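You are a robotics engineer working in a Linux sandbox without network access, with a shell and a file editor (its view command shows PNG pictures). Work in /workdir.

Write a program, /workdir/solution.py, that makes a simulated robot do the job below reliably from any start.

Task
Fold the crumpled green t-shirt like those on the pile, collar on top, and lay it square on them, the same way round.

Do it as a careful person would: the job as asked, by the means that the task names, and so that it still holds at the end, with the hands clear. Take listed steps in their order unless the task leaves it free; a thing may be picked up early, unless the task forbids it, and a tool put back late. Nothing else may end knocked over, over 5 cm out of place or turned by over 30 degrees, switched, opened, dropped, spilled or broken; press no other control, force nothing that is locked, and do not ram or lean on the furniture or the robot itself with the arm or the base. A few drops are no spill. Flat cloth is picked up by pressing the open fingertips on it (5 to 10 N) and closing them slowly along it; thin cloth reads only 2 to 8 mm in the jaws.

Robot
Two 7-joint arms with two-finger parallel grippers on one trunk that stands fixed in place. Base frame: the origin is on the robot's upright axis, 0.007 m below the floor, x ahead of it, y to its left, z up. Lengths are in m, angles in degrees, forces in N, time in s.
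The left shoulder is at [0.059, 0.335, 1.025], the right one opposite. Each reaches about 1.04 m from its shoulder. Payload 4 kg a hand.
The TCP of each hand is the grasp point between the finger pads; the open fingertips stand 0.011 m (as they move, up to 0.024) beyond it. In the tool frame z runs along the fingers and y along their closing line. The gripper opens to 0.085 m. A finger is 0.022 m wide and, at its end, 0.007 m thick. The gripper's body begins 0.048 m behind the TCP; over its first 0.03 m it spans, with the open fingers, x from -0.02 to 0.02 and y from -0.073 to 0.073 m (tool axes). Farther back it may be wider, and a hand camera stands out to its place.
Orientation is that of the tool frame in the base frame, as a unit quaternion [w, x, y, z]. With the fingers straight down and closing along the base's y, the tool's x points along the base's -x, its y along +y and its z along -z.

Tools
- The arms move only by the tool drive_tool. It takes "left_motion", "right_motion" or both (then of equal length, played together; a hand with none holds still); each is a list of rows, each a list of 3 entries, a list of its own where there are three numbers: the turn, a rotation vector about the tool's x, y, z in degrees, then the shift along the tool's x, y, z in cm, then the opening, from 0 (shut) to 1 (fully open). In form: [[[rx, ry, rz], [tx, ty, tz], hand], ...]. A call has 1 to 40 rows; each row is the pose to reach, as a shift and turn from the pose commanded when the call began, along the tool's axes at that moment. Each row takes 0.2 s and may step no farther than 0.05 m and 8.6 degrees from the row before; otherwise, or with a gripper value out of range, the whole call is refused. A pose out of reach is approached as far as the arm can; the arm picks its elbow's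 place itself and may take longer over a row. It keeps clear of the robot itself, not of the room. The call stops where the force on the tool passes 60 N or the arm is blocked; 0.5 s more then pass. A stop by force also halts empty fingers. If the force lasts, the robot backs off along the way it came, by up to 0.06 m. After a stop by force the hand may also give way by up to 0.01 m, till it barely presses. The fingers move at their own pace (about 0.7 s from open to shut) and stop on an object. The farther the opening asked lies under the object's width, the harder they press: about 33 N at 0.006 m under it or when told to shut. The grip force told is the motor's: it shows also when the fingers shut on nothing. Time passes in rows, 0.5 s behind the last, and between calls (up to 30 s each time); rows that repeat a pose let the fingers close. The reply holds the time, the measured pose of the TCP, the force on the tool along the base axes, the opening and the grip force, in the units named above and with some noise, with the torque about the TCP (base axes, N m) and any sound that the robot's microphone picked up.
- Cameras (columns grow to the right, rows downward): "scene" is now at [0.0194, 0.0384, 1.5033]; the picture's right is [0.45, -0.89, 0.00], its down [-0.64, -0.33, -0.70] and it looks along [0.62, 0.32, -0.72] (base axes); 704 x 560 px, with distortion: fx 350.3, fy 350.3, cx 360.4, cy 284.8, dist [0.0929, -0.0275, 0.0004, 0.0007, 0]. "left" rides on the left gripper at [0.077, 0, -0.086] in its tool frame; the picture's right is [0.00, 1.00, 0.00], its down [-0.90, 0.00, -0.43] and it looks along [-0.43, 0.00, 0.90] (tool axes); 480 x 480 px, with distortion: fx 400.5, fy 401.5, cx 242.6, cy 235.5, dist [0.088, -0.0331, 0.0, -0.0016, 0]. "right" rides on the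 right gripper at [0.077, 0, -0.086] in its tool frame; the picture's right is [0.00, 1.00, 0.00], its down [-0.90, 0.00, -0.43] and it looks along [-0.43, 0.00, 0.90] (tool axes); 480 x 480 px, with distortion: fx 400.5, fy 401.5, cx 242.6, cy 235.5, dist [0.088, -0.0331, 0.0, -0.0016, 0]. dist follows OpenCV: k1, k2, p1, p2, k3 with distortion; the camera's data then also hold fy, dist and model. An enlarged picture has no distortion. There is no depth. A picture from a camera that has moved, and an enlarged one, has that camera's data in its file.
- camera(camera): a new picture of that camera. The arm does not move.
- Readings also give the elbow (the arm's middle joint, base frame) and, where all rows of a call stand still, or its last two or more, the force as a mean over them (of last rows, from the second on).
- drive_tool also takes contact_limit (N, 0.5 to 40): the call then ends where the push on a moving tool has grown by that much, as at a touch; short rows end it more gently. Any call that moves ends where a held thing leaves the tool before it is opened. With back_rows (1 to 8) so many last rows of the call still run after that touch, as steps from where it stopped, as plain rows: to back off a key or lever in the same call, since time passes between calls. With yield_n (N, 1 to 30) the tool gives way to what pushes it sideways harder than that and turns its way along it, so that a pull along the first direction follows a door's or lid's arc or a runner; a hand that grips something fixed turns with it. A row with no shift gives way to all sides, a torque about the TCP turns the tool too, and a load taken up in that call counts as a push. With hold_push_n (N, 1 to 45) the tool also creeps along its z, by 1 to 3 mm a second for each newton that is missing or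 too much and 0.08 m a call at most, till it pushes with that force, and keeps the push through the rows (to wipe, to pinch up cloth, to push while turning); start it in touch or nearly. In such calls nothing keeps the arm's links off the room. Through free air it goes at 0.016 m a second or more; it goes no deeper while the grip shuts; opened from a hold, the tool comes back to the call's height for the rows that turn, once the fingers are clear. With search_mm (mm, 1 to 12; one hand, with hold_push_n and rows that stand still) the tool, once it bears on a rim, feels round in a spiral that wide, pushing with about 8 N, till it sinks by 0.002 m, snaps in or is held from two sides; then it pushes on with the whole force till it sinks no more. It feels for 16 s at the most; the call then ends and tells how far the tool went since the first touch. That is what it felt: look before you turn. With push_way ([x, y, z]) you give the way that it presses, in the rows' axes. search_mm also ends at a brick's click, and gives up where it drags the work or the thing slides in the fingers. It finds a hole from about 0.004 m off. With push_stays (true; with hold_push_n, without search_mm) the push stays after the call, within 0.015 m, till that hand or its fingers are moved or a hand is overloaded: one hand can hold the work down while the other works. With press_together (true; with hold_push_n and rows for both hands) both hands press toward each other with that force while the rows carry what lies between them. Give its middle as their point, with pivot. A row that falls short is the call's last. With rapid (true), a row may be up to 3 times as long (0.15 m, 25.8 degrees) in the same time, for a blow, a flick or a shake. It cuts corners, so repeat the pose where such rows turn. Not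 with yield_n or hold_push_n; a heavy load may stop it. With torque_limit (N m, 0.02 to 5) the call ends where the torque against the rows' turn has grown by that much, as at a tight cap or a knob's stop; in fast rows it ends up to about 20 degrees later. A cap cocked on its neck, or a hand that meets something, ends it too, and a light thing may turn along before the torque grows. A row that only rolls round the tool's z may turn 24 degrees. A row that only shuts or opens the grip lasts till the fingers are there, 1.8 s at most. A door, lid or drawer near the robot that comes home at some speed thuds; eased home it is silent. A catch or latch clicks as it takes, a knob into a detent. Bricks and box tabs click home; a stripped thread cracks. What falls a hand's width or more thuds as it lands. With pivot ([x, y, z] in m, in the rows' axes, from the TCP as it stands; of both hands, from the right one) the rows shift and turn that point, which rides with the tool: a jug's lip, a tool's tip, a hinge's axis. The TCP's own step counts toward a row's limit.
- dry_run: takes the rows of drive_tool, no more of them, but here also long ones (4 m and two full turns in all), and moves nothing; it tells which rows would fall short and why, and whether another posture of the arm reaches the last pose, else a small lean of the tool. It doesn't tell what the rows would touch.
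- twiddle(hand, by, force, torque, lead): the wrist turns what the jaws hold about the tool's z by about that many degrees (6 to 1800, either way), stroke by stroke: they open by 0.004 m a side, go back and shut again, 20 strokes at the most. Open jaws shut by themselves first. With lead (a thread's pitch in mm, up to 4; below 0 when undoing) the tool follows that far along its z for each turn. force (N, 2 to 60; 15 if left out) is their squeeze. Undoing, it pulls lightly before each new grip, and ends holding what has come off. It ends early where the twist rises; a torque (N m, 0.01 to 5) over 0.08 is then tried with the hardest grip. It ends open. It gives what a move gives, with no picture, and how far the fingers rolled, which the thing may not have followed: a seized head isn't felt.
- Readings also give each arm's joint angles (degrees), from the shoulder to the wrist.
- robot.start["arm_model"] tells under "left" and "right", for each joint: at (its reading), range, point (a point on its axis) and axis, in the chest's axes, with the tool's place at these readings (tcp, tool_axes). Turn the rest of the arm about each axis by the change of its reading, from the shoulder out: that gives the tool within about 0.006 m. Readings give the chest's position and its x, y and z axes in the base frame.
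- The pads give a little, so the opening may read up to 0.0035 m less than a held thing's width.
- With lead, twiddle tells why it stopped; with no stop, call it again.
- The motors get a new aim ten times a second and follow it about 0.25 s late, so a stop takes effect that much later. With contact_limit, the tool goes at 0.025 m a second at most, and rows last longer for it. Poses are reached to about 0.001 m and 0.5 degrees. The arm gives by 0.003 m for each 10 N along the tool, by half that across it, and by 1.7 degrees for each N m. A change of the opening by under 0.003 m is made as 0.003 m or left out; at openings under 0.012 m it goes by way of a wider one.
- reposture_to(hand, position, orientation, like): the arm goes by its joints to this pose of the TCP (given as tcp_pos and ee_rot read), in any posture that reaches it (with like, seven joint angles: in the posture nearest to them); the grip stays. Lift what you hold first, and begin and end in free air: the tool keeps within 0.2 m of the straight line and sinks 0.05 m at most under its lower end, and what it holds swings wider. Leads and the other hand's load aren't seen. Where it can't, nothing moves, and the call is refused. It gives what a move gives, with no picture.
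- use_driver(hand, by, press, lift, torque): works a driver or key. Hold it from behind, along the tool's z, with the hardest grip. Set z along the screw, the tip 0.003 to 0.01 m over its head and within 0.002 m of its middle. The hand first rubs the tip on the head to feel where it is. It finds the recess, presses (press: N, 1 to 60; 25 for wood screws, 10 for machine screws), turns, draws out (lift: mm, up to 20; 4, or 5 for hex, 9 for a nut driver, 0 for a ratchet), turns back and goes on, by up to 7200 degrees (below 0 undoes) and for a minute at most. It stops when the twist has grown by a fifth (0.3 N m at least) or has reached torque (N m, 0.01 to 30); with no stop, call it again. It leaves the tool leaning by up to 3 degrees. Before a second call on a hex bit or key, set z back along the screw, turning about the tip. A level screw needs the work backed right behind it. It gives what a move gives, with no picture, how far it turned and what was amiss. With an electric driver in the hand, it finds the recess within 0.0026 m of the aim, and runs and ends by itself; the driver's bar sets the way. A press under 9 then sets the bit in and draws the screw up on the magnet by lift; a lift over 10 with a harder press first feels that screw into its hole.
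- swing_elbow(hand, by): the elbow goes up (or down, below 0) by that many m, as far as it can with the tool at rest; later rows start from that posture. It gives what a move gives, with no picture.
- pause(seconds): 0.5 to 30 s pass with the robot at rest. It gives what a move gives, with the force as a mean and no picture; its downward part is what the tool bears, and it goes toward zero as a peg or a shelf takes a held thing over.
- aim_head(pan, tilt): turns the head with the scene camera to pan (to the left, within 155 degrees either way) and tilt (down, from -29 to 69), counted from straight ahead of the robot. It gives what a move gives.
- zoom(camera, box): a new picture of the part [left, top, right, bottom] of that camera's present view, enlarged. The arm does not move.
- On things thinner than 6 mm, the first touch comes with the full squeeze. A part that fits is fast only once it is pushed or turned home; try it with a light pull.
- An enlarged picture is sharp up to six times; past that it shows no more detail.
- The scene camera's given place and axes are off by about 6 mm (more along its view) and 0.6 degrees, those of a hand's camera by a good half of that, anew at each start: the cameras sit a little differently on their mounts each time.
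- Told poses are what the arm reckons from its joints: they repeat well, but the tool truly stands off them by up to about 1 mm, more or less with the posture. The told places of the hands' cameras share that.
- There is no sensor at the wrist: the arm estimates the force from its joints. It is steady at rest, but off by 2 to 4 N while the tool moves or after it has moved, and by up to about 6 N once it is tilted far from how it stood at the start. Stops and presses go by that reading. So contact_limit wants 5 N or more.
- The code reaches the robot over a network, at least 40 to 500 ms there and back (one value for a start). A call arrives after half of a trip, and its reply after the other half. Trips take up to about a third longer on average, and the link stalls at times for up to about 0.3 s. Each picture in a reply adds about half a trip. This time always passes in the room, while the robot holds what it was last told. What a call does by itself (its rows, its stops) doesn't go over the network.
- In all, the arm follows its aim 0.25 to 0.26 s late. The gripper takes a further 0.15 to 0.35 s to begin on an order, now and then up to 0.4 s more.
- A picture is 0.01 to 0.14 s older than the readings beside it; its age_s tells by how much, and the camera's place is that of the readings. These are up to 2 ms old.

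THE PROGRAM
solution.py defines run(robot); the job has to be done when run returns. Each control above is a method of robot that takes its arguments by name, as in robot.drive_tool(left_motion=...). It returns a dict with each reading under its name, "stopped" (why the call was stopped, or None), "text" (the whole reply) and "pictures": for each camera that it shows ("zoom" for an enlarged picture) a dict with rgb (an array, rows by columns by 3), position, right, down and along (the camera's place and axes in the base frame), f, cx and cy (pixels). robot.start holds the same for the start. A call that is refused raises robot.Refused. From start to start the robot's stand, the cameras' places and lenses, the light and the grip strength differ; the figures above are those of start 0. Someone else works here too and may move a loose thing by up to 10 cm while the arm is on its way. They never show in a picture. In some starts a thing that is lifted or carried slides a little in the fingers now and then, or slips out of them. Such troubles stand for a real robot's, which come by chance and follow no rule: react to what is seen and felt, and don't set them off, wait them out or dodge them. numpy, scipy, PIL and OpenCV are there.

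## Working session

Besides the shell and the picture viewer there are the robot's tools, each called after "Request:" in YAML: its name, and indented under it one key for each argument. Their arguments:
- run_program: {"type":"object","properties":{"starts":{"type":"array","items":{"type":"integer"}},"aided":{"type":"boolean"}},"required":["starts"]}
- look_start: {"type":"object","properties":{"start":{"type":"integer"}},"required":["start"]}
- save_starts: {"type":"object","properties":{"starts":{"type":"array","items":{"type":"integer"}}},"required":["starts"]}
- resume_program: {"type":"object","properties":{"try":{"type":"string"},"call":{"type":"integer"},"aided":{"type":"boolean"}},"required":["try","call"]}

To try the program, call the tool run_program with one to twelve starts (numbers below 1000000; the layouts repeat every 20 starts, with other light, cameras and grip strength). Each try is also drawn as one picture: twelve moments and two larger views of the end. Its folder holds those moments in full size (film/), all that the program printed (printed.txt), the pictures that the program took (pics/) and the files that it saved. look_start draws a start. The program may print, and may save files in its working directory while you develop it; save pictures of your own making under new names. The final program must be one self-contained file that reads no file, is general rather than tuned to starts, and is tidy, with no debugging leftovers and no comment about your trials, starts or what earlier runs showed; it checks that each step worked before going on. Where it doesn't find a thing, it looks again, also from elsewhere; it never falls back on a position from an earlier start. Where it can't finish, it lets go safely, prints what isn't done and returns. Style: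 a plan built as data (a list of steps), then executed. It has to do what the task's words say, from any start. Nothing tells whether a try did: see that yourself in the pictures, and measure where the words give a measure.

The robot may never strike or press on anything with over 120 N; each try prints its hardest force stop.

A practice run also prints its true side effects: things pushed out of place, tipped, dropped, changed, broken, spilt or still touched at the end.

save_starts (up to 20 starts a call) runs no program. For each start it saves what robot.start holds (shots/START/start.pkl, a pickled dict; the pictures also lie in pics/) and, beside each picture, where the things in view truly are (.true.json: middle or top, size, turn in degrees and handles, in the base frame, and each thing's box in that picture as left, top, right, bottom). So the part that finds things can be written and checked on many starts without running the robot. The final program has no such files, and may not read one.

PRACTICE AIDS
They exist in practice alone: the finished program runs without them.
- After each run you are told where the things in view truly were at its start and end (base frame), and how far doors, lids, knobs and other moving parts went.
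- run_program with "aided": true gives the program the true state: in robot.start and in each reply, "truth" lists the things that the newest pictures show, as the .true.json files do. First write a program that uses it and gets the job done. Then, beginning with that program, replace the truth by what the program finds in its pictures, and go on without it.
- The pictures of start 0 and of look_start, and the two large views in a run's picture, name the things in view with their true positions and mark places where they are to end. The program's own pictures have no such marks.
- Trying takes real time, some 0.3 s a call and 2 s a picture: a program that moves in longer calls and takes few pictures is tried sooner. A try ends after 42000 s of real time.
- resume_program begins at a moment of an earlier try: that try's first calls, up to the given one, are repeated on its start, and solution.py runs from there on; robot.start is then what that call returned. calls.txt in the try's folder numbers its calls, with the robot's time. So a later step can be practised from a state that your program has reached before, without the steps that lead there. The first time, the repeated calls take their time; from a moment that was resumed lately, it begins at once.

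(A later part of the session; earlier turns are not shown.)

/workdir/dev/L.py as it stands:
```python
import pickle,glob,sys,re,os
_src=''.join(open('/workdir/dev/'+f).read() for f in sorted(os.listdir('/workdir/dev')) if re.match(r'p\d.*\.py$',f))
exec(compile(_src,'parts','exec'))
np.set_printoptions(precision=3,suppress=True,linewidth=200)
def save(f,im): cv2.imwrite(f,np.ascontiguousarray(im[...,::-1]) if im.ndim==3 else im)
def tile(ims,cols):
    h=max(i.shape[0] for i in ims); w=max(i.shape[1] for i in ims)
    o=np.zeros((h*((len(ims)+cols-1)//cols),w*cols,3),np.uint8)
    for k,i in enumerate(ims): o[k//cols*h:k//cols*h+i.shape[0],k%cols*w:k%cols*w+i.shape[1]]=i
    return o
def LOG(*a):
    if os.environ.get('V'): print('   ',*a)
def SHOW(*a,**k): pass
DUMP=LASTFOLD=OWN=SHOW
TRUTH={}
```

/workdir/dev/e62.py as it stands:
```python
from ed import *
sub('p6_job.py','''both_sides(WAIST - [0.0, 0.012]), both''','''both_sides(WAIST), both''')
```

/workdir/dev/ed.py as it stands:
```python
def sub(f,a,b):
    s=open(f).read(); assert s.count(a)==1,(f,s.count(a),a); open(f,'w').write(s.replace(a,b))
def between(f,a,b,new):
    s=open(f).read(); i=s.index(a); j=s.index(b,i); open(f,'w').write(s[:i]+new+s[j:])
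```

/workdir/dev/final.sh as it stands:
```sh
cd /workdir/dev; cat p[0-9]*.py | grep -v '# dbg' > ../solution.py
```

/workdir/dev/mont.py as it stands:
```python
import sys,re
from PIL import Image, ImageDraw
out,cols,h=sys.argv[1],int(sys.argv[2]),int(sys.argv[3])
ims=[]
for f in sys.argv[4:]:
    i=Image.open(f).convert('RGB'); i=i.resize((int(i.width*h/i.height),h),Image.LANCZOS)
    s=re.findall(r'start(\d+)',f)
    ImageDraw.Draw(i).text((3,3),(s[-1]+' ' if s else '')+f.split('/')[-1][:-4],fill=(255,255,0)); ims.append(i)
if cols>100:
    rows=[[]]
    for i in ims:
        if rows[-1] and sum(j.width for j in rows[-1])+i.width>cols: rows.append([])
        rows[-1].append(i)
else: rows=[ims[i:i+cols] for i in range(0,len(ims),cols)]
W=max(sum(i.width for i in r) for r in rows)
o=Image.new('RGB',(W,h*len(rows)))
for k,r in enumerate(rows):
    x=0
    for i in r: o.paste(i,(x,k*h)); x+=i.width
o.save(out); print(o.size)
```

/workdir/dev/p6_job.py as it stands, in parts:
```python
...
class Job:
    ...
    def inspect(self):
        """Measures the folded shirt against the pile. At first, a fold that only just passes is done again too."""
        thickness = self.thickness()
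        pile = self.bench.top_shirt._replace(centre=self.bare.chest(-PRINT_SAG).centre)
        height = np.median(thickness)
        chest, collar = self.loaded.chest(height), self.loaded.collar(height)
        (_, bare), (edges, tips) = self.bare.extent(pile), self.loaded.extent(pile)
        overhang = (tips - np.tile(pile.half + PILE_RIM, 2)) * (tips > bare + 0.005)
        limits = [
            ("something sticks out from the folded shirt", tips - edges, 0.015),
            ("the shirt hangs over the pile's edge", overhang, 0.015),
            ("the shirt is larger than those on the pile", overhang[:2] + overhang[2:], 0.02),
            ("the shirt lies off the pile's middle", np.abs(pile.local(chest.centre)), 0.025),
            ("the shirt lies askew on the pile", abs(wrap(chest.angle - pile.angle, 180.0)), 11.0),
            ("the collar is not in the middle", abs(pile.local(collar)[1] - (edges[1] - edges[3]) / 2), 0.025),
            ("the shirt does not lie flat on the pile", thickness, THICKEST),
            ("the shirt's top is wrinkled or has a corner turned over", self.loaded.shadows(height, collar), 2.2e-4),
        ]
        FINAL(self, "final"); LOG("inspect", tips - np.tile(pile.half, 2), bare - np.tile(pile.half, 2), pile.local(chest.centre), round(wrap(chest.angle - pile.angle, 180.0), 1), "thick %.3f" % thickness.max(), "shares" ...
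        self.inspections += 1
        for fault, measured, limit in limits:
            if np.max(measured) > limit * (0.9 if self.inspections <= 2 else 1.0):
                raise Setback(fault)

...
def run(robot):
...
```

View /tmp/b.png

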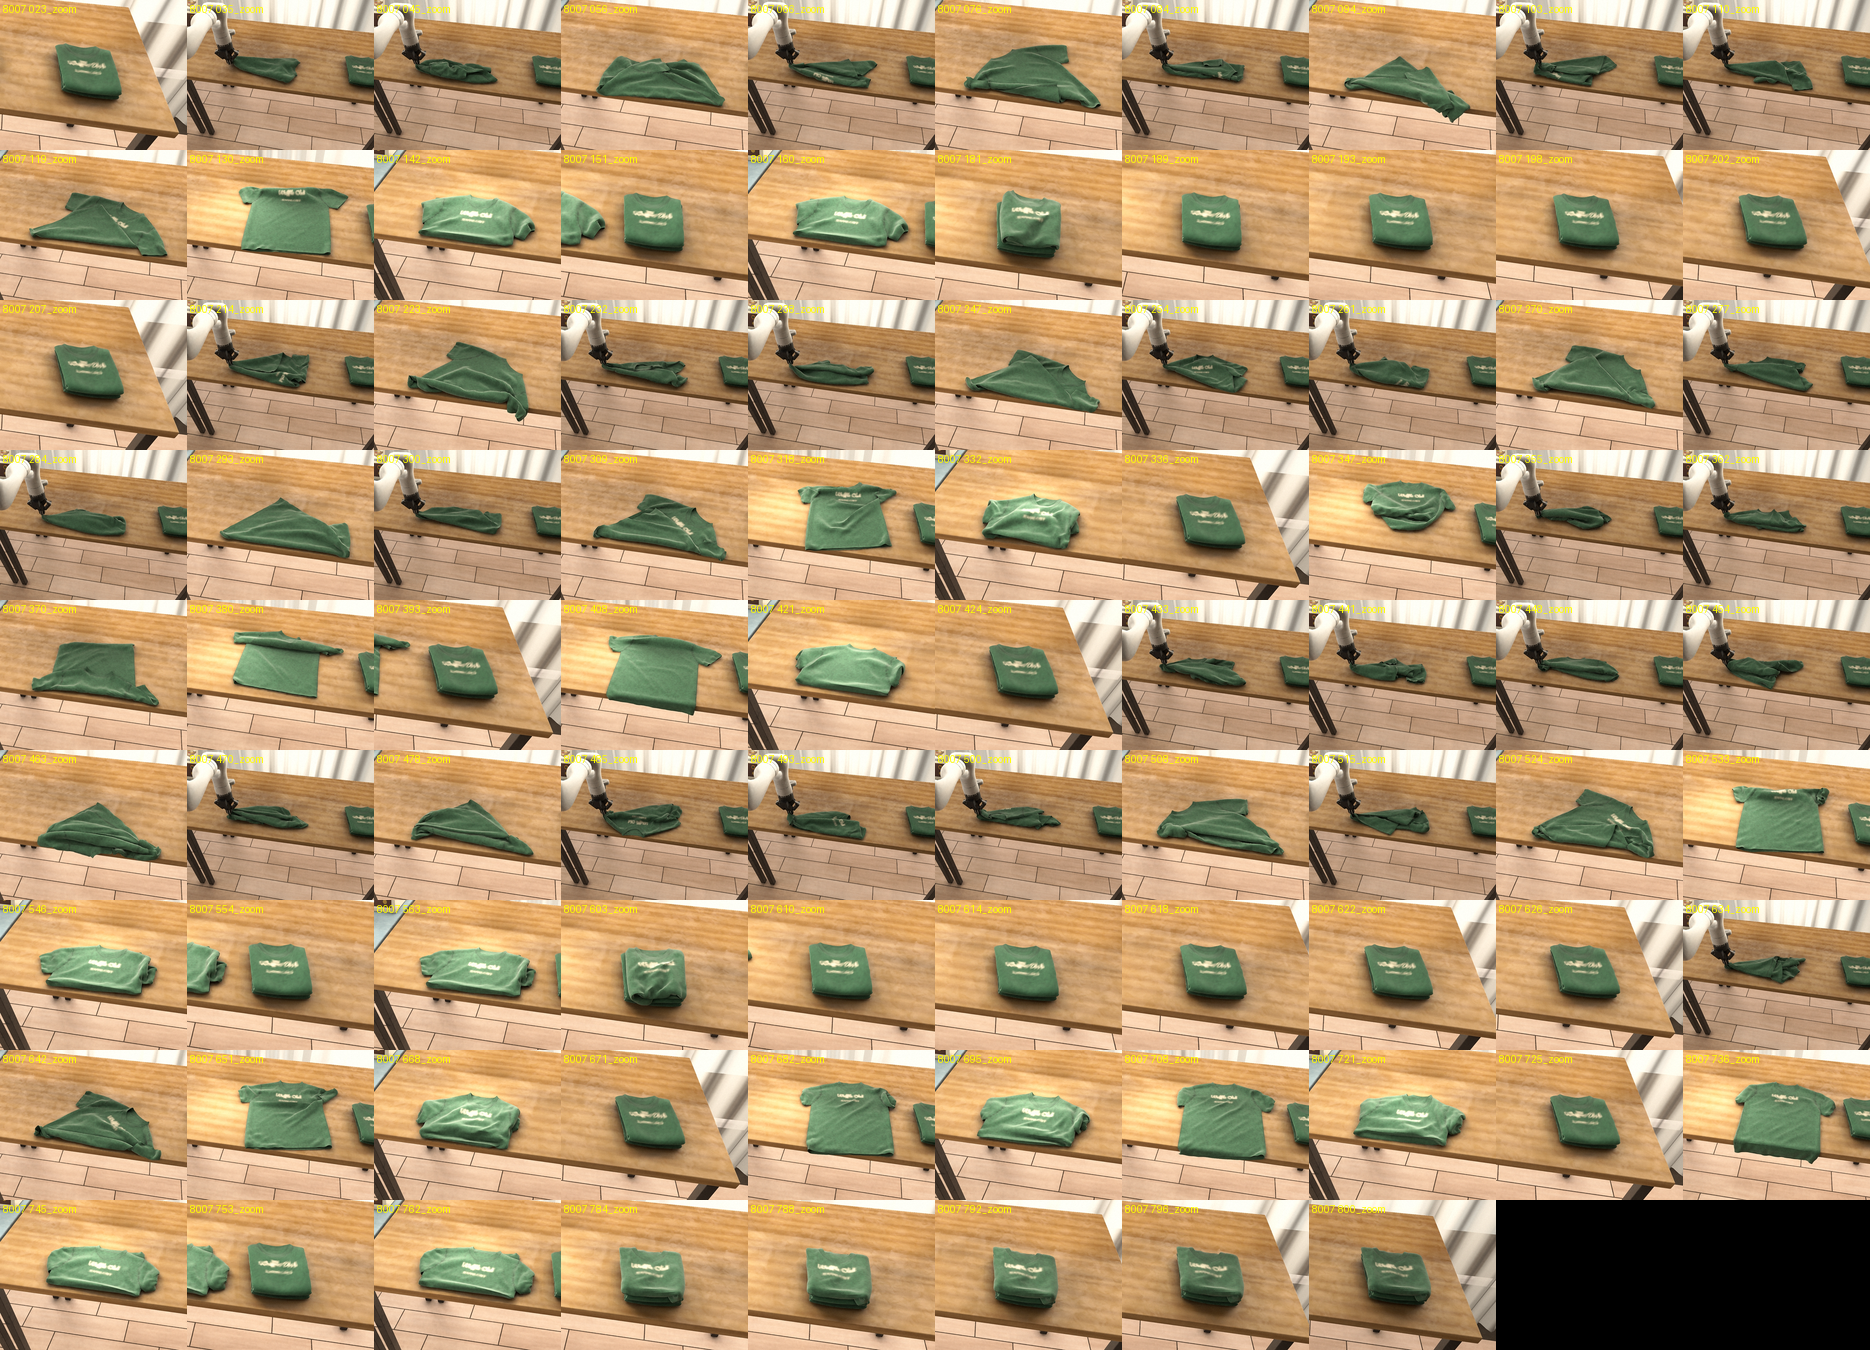

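```bash
cd /workdir/dev; python - <<'EOF'
from ed import *
sub('p6_job.py','''(edges[1] - edges[3]) / 2), 0.025),''','''(edges[1] - edges[3]) / 2), 0.02),''')
EOF
sh final.sh; cd ..; diff solution.py dev/old/final_c.py; cp solution.py dev/old/final_d.py; md5sum solution.py; python -c "import solution; print(len(solution.PLAN))"; rm -rf __pycache__; grep -n "LOG\|dbg\|DUMP\|SHOW\|TRUTH\|truth\|open(" solution.py; awk 'length>120' solution.py
```

```text
1933c1933
<             ("the collar is not in the middle", abs(pile.local(collar)[1] - (edges[1] - edges[3]) / 2), 0.02),
---
>             ("the collar is not in the middle", abs(pile.local(collar)[1] - (edges[1] - edges[3]) / 2), 0.025),
b7b8fb8273885b7c8c80b87f341153b2  solution.py
10
```

Request:
run_program:
  starts: [9008,9009,9010,9011,9012,9013,9014,9015,9016,9017,9018,9019]

```text
start 9008: the program ran to its end; ended at 596 s after 220 calls; force stops 0; side effects: none; picture: runs/028_start9008/film.png
truly, at the start (base frame, m): green t-shirt middle [0.704, -0.132, 0.777], its own corners (two of the hem, then the upper outer ends) [[0.668, -0.124, 0.749], [0.672, -0.065, 0.749], [0.657, -0.104, 0.77], [0.739, -0.128, 0.749]], the middle of its top edge [0.731, -0.065, 0.75], 21% lying open; folded green t-shirt middle [0.725, -0.505, 0.778], turned -83.0 degrees; folded green t-shirt middle [0.737, -0.511, 0.757], turned -85.0 degrees
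truly, at the end (base frame, m): green t-shirt middle [0.712, -0.51, 0.801], its own corners (two of the hem, then the upper outer ends) [[0.826, -0.46, 0.79], [0.816, -0.52, 0.794], [0.692, -0.467, 0.798], [0.752, -0.541, 0.79]], the middle of its top edge [0.813, -0.508, 0.8], 28% lying open; egg rest middle [0.473, 0.762, 0.752], turned -84.0 degrees; juice bottle middle [0.555, 0.701, 0.795], turned -84.0 degrees
Trying again, since something sticks out from the folded shirt.
The shirt lies folded on the pile.

start 9009: the program ran to its end; ended at 290 s after 109 calls; force stops 0; side effects: none; picture: runs/028_start9009/film.png
truly, at the start (base frame, m): green t-shirt middle [0.669, 0.337, 0.768], its own corners (two of the hem, then the upper outer ends) [[0.637, 0.318, 0.74], [0.599, 0.363, 0.74], [0.616, 0.324, 0.761], [0.691, 0.363, 0.74]], the middle of its top edge [0.642, 0.404, 0.741], 21% lying open
truly, at the end (base frame, m): green t-shirt middle [0.925, 0.074, 0.791], its own corners (two of the hem, then the upper outer ends) [[0.972, 0.16, 0.782], [1.01, 0.131, 0.781], [0.917, 0.126, 0.781], [0.971, 0.055, 0.789]], the middle of its top edge [0.992, 0.162, 0.786], 29% lying open; juice bottle middle [-0.012, 0.839, 0.786], turned -41.0 degrees
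The shirt lies folded on the pile.

start 9010: the program ran to its end; ended at 302 s after 119 calls; force stops 0; side effects: none; picture: runs/028_start9010/film.png
truly, at the start (base frame, m): green t-shirt middle [0.69, -0.316, 0.77], its own corners (two of the hem, then the upper outer ends) [[0.656, -0.303, 0.742], [0.668, -0.246, 0.742], [0.647, -0.282, 0.764], [0.724, -0.318, 0.742]], the middle of its top edge [0.726, -0.254, 0.743], 21% lying open; folded green t-shirt middle [0.655, -0.689, 0.772], turned -91.0 degrees; folded green t-shirt middle [0.665, -0.697, 0.751], turned -94.0 degrees
truly, at the end (base frame, m): green t-shirt middle [0.63, -0.695, 0.795], its own corners (two of the hem, then the upper outer ends) [[0.708, -0.722, 0.785], [0.721, -0.744, 0.784], [0.655, -0.658, 0.792], [0.672, -0.741, 0.785]], the middle of its top edge [0.743, -0.714, 0.786], 27% lying open
The shirt lies folded on the pile.

start 9011: the program ran to its end; ended at 266 s after 97 calls; force stops 0; side effects: none; picture: runs/028_start9011/film.png
truly, at the start (base frame, m): green t-shirt middle [0.681, -0.318, 0.768], its own corners (two of the hem, then the upper outer ends) [[0.647, -0.305, 0.74], [0.658, -0.247, 0.74], [0.638, -0.284, 0.761], [0.715, -0.319, 0.74]], the middle of its top edge [0.717, -0.255, 0.741], 21% lying open; folded green t-shirt middle [0.649, -0.69, 0.77], turned -91.0 degrees; folded green t-shirt middle [0.66, -0.698, 0.748], turned -93.0 degrees
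truly, at the end (base frame, m): green t-shirt middle [0.629, -0.699, 0.791], its own corners (two of the hem, then the upper outer ends) [[0.721, -0.693, 0.782], [0.699, -0.741, 0.781], [0.639, -0.655, 0.789], [0.662, -0.75, 0.781]], the middle of its top edge [0.742, -0.706, 0.785], 28% lying open
The shirt lies folded on the pile.

start 9012: the program ran to its end; ended at 532 s after 175 calls; force stops 0; side effects: none; picture: runs/028_start9012/film.png
truly, at the start (base frame, m): green t-shirt middle [0.673, 0.373, 0.775], its own corners (two of the hem, then the upper outer ends) [[0.642, 0.354, 0.747], [0.603, 0.398, 0.747], [0.62, 0.36, 0.768], [0.695, 0.4, 0.747]], the middle of its top edge [0.645, 0.44, 0.748], 21% lying open
truly, at the end (base frame, m): green t-shirt middle [0.946, 0.104, 0.798], its own corners (two of the hem, then the upper outer ends) [[0.992, 0.196, 0.789], [1.02, 0.165, 0.788], [0.945, 0.159, 0.789], [0.99, 0.088, 0.796]], the middle of its top edge [1.01, 0.195, 0.791], 28% lying open; juice bottle middle [-0.019, 0.859, 0.793], turned -39.0 degrees
Trying again, since the fingers get too little cloth.
Trying again, since the fold across the waist is not straight or not in the middle.
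The shirt lies folded on the pile.

start 9013: the program ran to its end; ended at 293 s after 98 calls; force stops 0; side effects: none; picture: runs/028_start9013/film.png
truly, at the start (base frame, m): green t-shirt middle [0.684, 0.315, 0.768], its own corners (two of the hem, then the upper outer ends) [[0.652, 0.297, 0.739], [0.615, 0.343, 0.739], [0.63, 0.304, 0.761], [0.707, 0.341, 0.739]], the middle of its top edge [0.659, 0.383, 0.74], 21% lying open
truly, at the end (base frame, m): green t-shirt middle [0.945, 0.035, 0.791], its own corners (two of the hem, then the upper outer ends) [[0.993, 0.159, 0.781], [1.018, 0.091, 0.781], [0.95, 0.075, 0.784], [0.968, 0.004, 0.789]], the middle of its top edge [1.003, 0.12, 0.788], 29% lying open; juice bottle middle [0.018, 0.836, 0.786], turned -42.0 degrees
The shirt lies folded on the pile.

start 9014: the program ran to its end; ended at 310 s after 108 calls; force stops 0; side effects: none; picture: runs/028_start9014/film.png
truly, at the start (base frame, m): green t-shirt middle [0.709, -0.269, 0.778], its own corners (two of the hem, then the upper outer ends) [[0.674, -0.258, 0.75], [0.683, -0.199, 0.75], [0.664, -0.237, 0.772], [0.743, -0.268, 0.75]], the middle of its top edge [0.742, -0.205, 0.751], 21% lying open; folded green t-shirt middle [0.693, -0.642, 0.78], turned -88.0 degrees; folded green t-shirt middle [0.704, -0.65, 0.759], turned -91.0 degrees
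truly, at the end (base frame, m): green t-shirt middle [0.673, -0.647, 0.802], its own corners (two of the hem, then the upper outer ends) [[0.765, -0.646, 0.794], [0.74, -0.676, 0.795], [0.692, -0.615, 0.801], [0.711, -0.693, 0.791]], the middle of its top edge [0.789, -0.647, 0.792], 29% lying open; egg rest middle [0.566, 0.644, 0.754], turned -90.0 degrees
The shirt lies folded on the pile.

start 9015: the program ran to its end; ended at 351 s after 131 calls; force stops 0; side effects: none; picture: runs/028_start9015/film.png
truly, at the start (base frame, m): green t-shirt middle [0.688, 0.32, 0.776], its own corners (two of the hem, then the upper outer ends) [[0.656, 0.301, 0.748], [0.619, 0.346, 0.748], [0.634, 0.308, 0.769], [0.71, 0.346, 0.748]], the middle of its top edge [0.661, 0.387, 0.749], 21% lying open
truly, at the end (base frame, m): green t-shirt middle [0.947, 0.04, 0.801], its own corners (two of the hem, then the upper outer ends) [[0.989, 0.133, 0.789], [1.006, 0.109, 0.789], [0.949, 0.085, 0.789], [0.979, 0.024, 0.809]], the middle of its top edge [1.018, 0.119, 0.795], 27% lying open; juice bottle middle [0.01, 0.826, 0.794], turned -41.0 degrees
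Trying again, since the fold across the waist is not straight or not in the middle.
The shirt lies folded on the pile.

start 9016: the program ran to its end; ended at 354 s after 132 calls; force stops 0; side effects: none; picture: runs/028_start9016/film.png
truly, at the start (base frame, m): green t-shirt middle [0.744, 0.254, 0.778], its own corners (two of the hem, then the upper outer ends) [[0.71, 0.24, 0.75], [0.68, 0.291, 0.75], [0.69, 0.25, 0.772], [0.77, 0.276, 0.75]], the middle of its top edge [0.729, 0.324, 0.751], 21% lying open
truly, at the end (base frame, m): green t-shirt middle [0.973, -0.051, 0.802], its own corners (two of the hem, then the upper outer ends) [[1.041, 0.036, 0.792], [1.095, -0.009, 0.788], [0.984, -0.013, 0.791], [1.002, -0.063, 0.809]], the middle of its top edge [1.044, 0.017, 0.798], 29% lying open
Trying again, since the fold across the waist is not straight or not in the middle.
The shirt lies folded on the pile.

start 9017: the program ran to its end; ended at 355 s after 131 calls; force stops 0; side effects: none; picture: runs/028_start9017/film.png
truly, at the start (base frame, m): green t-shirt middle [0.674, 0.346, 0.768], its own corners (two of the hem, then the upper outer ends) [[0.643, 0.326, 0.739], [0.605, 0.37, 0.74], [0.622, 0.332, 0.761], [0.696, 0.372, 0.74]], the middle of its top edge [0.647, 0.412, 0.741], 21% lying open
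truly, at the end (base frame, m): green t-shirt middle [0.952, 0.082, 0.793], its own corners (two of the hem, then the upper outer ends) [[1.006, 0.164, 0.784], [1.069, 0.129, 0.781], [0.943, 0.122, 0.78], [0.999, 0.07, 0.794]], the middle of its top edge [1.02, 0.156, 0.788], 28% lying open; juice bottle middle [-0.014, 0.837, 0.786], turned -40.0 degrees
Trying again, since the fold across the waist is not straight or not in the middle.
The shirt lies folded on the pile.

start 9018: the program ran to its end; ended at 384 s after 141 calls; force stops 0; side effects: none; picture: runs/028_start9018/film.png
truly, at the start (base frame, m): green t-shirt middle [0.69, 0.334, 0.77], its own corners (two of the hem, then the upper outer ends) [[0.658, 0.315, 0.742], [0.621, 0.361, 0.742], [0.637, 0.322, 0.764], [0.713, 0.36, 0.742]], the middle of its top edge [0.665, 0.401, 0.743], 21% lying open
truly, at the end (base frame, m): green t-shirt middle [0.949, 0.053, 0.794], its own corners (two of the hem, then the upper outer ends) [[0.995, 0.146, 0.784], [1.035, 0.1, 0.783], [0.956, 0.106, 0.783], [0.984, 0.039, 0.801]], the middle of its top edge [1.023, 0.131, 0.788], 28% lying open; juice bottle middle [0.019, 0.848, 0.789], turned -42.0 degrees
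The shirt lies folded on the pile.

start 9019: the program ran to its end; ended at 374 s after 134 calls; force stops 0; side effects: none; picture: runs/028_start9019/film.png
truly, at the start (base frame, m): green t-shirt middle [0.759, 0.028, 0.777], its own corners (two of the hem, then the upper outer ends) [[0.723, 0.036, 0.749], [0.728, 0.095, 0.749], [0.712, 0.056, 0.771], [0.793, 0.03, 0.749]], the middle of its top edge [0.787, 0.094, 0.75], 21% lying open
truly, at the end (base frame, m): green t-shirt middle [0.756, -0.358, 0.8], its own corners (two of the hem, then the upper outer ends) [[0.844, -0.338, 0.791], [0.817, -0.406, 0.805], [0.794, -0.328, 0.798], [0.773, -0.401, 0.79]], the middle of its top edge [0.871, -0.342, 0.791], 29% lying open; pepper packet middle [0.19, -0.754, 0.803], turned 3.0 degrees; salt packet middle [0.184, -0.751, 0.799], turned 7.0 degrees; pepper packet middle [0.184, -0.759, 0.795], turned 7.0 degrees; packet caddy middle [0.185, -0.755, 0.798], turned 4.0 degrees; salt packet middle [0.19, -0.758, 0.791], turned 6.0 degrees
Trying again, since the fold across the waist is not straight or not in the middle.
The shirt lies folded on the pile.
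```

```bash
cd /workdir/dev; python t50.py 028 && python t51.py; cd ..; python - <<'EOF'
import glob,os,subprocess
from PIL import Image
fs=[]
for d in sorted(glob.glob('runs/028_*')):
    f=max(glob.glob(d+'/pics/*_zoom.png'),key=lambda f:int(os.path.basename(f).split('_')[0]))
    im=Image.open(f); w,h=im.size
    o='/tmp/end_start%s.png'%d[-4:]; im.crop((int(w*.15),int(h*.1),int(w*.85),int(h*.8))).save(o); fs.append(o)
subprocess.run(['python','dev/mont.py','/tmp/b.png','4','330']+fs)
EOF
```

```text
028_9008:115 redo stick [14  1 10  4] over [ 7  1 16  3] chest [4 8] ang 7 collar [95 14] th 20 28 sh 2
028_9008:249 KEPT stick [5 5 2 2] over [  5  -2 -11   1] chest [0 1] ang -6 collar [91 -7] th 22 32 sh 0
028_9009:129 KEPT stick [12  3  4  0] over [ 6 -3 -6  5] chest [ 5 -1] ang 3 collar [96 11] th 20 34 sh 0
028_9010:141 KEPT stick [10  1  7  7] over [-2 -5  2  7] chest [ 1 -3] ang -0 collar [ 92 -11] th 24 30 sh 0
028_9011:116 KEPT stick [11  2  2  3] over [ 6 -6  4  4] chest [-2  2] ang -3 collar [93  0] th 20 28 sh 0
028_9012:207 KEPT stick [10  1  2  2] over [ 2 -3 -5  2] chest [-1  1] ang 2 collar [90 12] th 20 34 sh 0
028_9013:117 KEPT stick [7 0 1 1] over [ 3 -4 -9  7] chest [-7  1] ang 6 collar [82 15] th 20 30 sh 30
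028_9014:130 KEPT stick [9 2 1 4] over [ 9 -3  7  2] chest [10  3] ang -0 collar [101   0] th 20 26 sh 16
028_9015:149 KEPT stick [9 3 2 4] over [-3  0  4  1] chest [-11   0] ang 4 collar [78 -2] th 26 32 sh 0
028_9016:151 KEPT stick [1 2 1 4] over [ 2  0 -7 11] chest [-6  4] ang 5 collar [85  7] th 22 32 sh 0
028_9017:144 KEPT stick [ 7  3  2 12] over [-1 -4  3 13] chest [-10  -4] ang -1 collar [85 -4] th 24 32 sh 0
028_9018:161 KEPT stick [8 2 2 1] over [-1  0  4 10] chest [-8 -4] ang 3 collar [87  5] th 22 28 sh 0
028_9019:155 KEPT stick [12  2  3  2] over [ 6 -2  1  6] chest [9 2] ang 6 collar [100  11] th 18 26 sh 14
(1648, 990)
```

View /tmp/m.png

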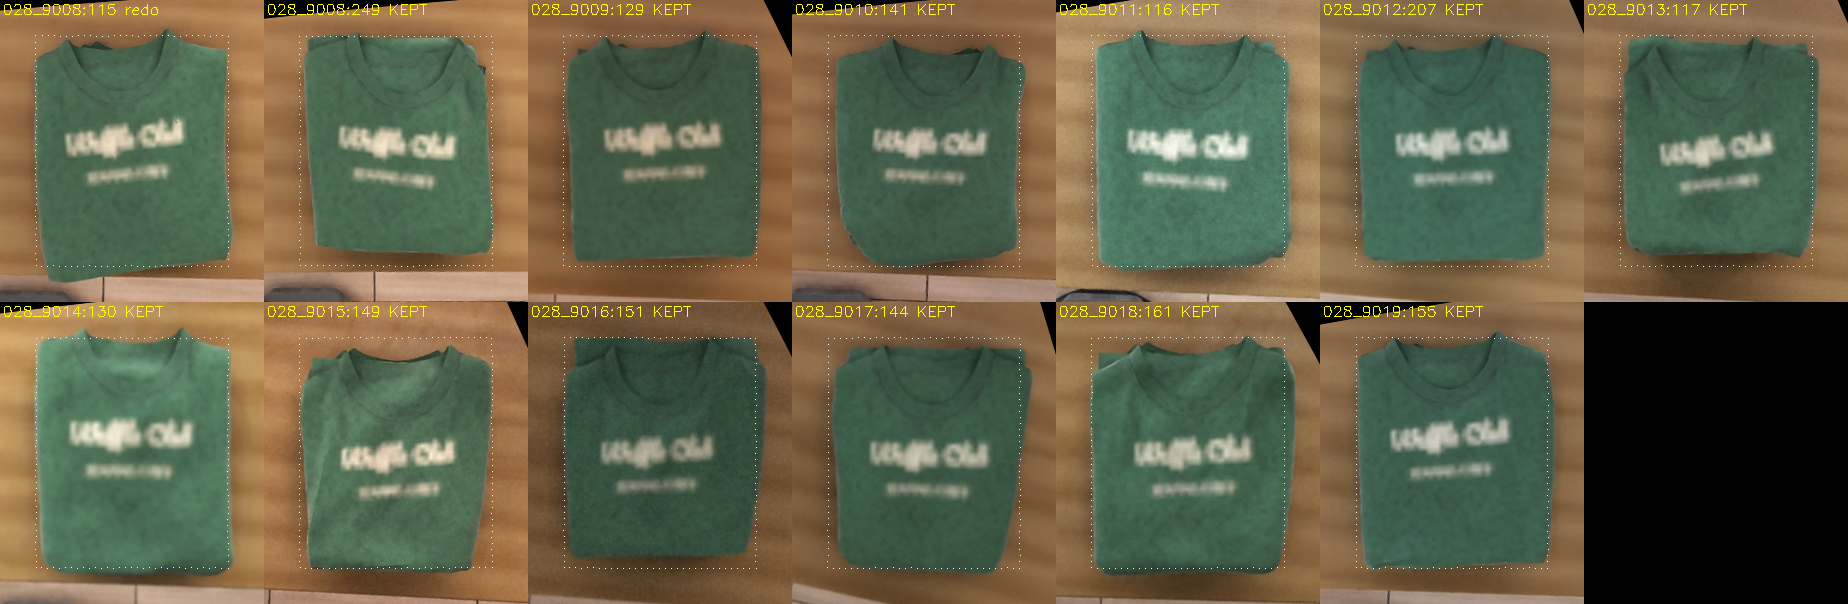

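View /tmp/b.png

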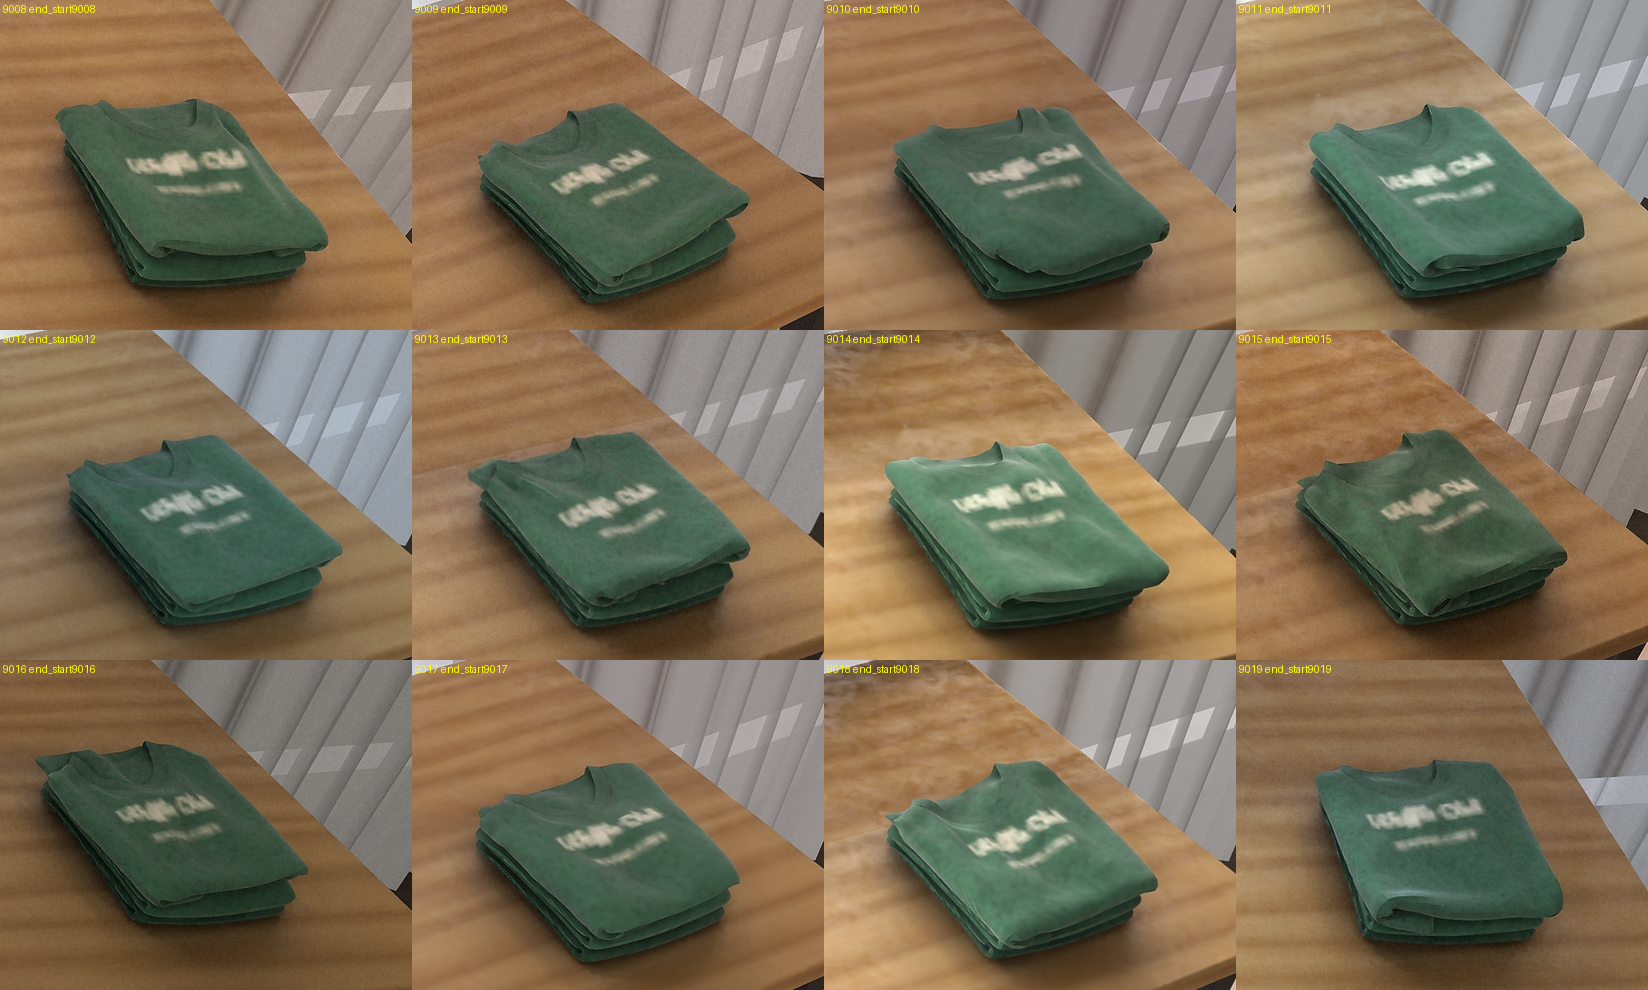

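```bash
cd /workdir; md5sum solution.py runs/028_start9019/solution.py; grep -c "" solution.py; grep -il "left the tool\|slipped" runs/028_*/printed.txt runs/027_*/printed.txt; grep -c "left the tool\|slipped" runs/023_*/printed.txt runs/025_*/printed.txt | grep -v ":0"; grep -l "Trying again" runs/028_*/printed.txt | wc -l
```

```text
b7b8fb8273885b7c8c80b87f341153b2  solution.py
b7b8fb8273885b7c8c80b87f341153b2  runs/028_start9019/solution.py
1989
runs/023_start6106/printed.txt:1
runs/025_start7006/printed.txt:2
6
```

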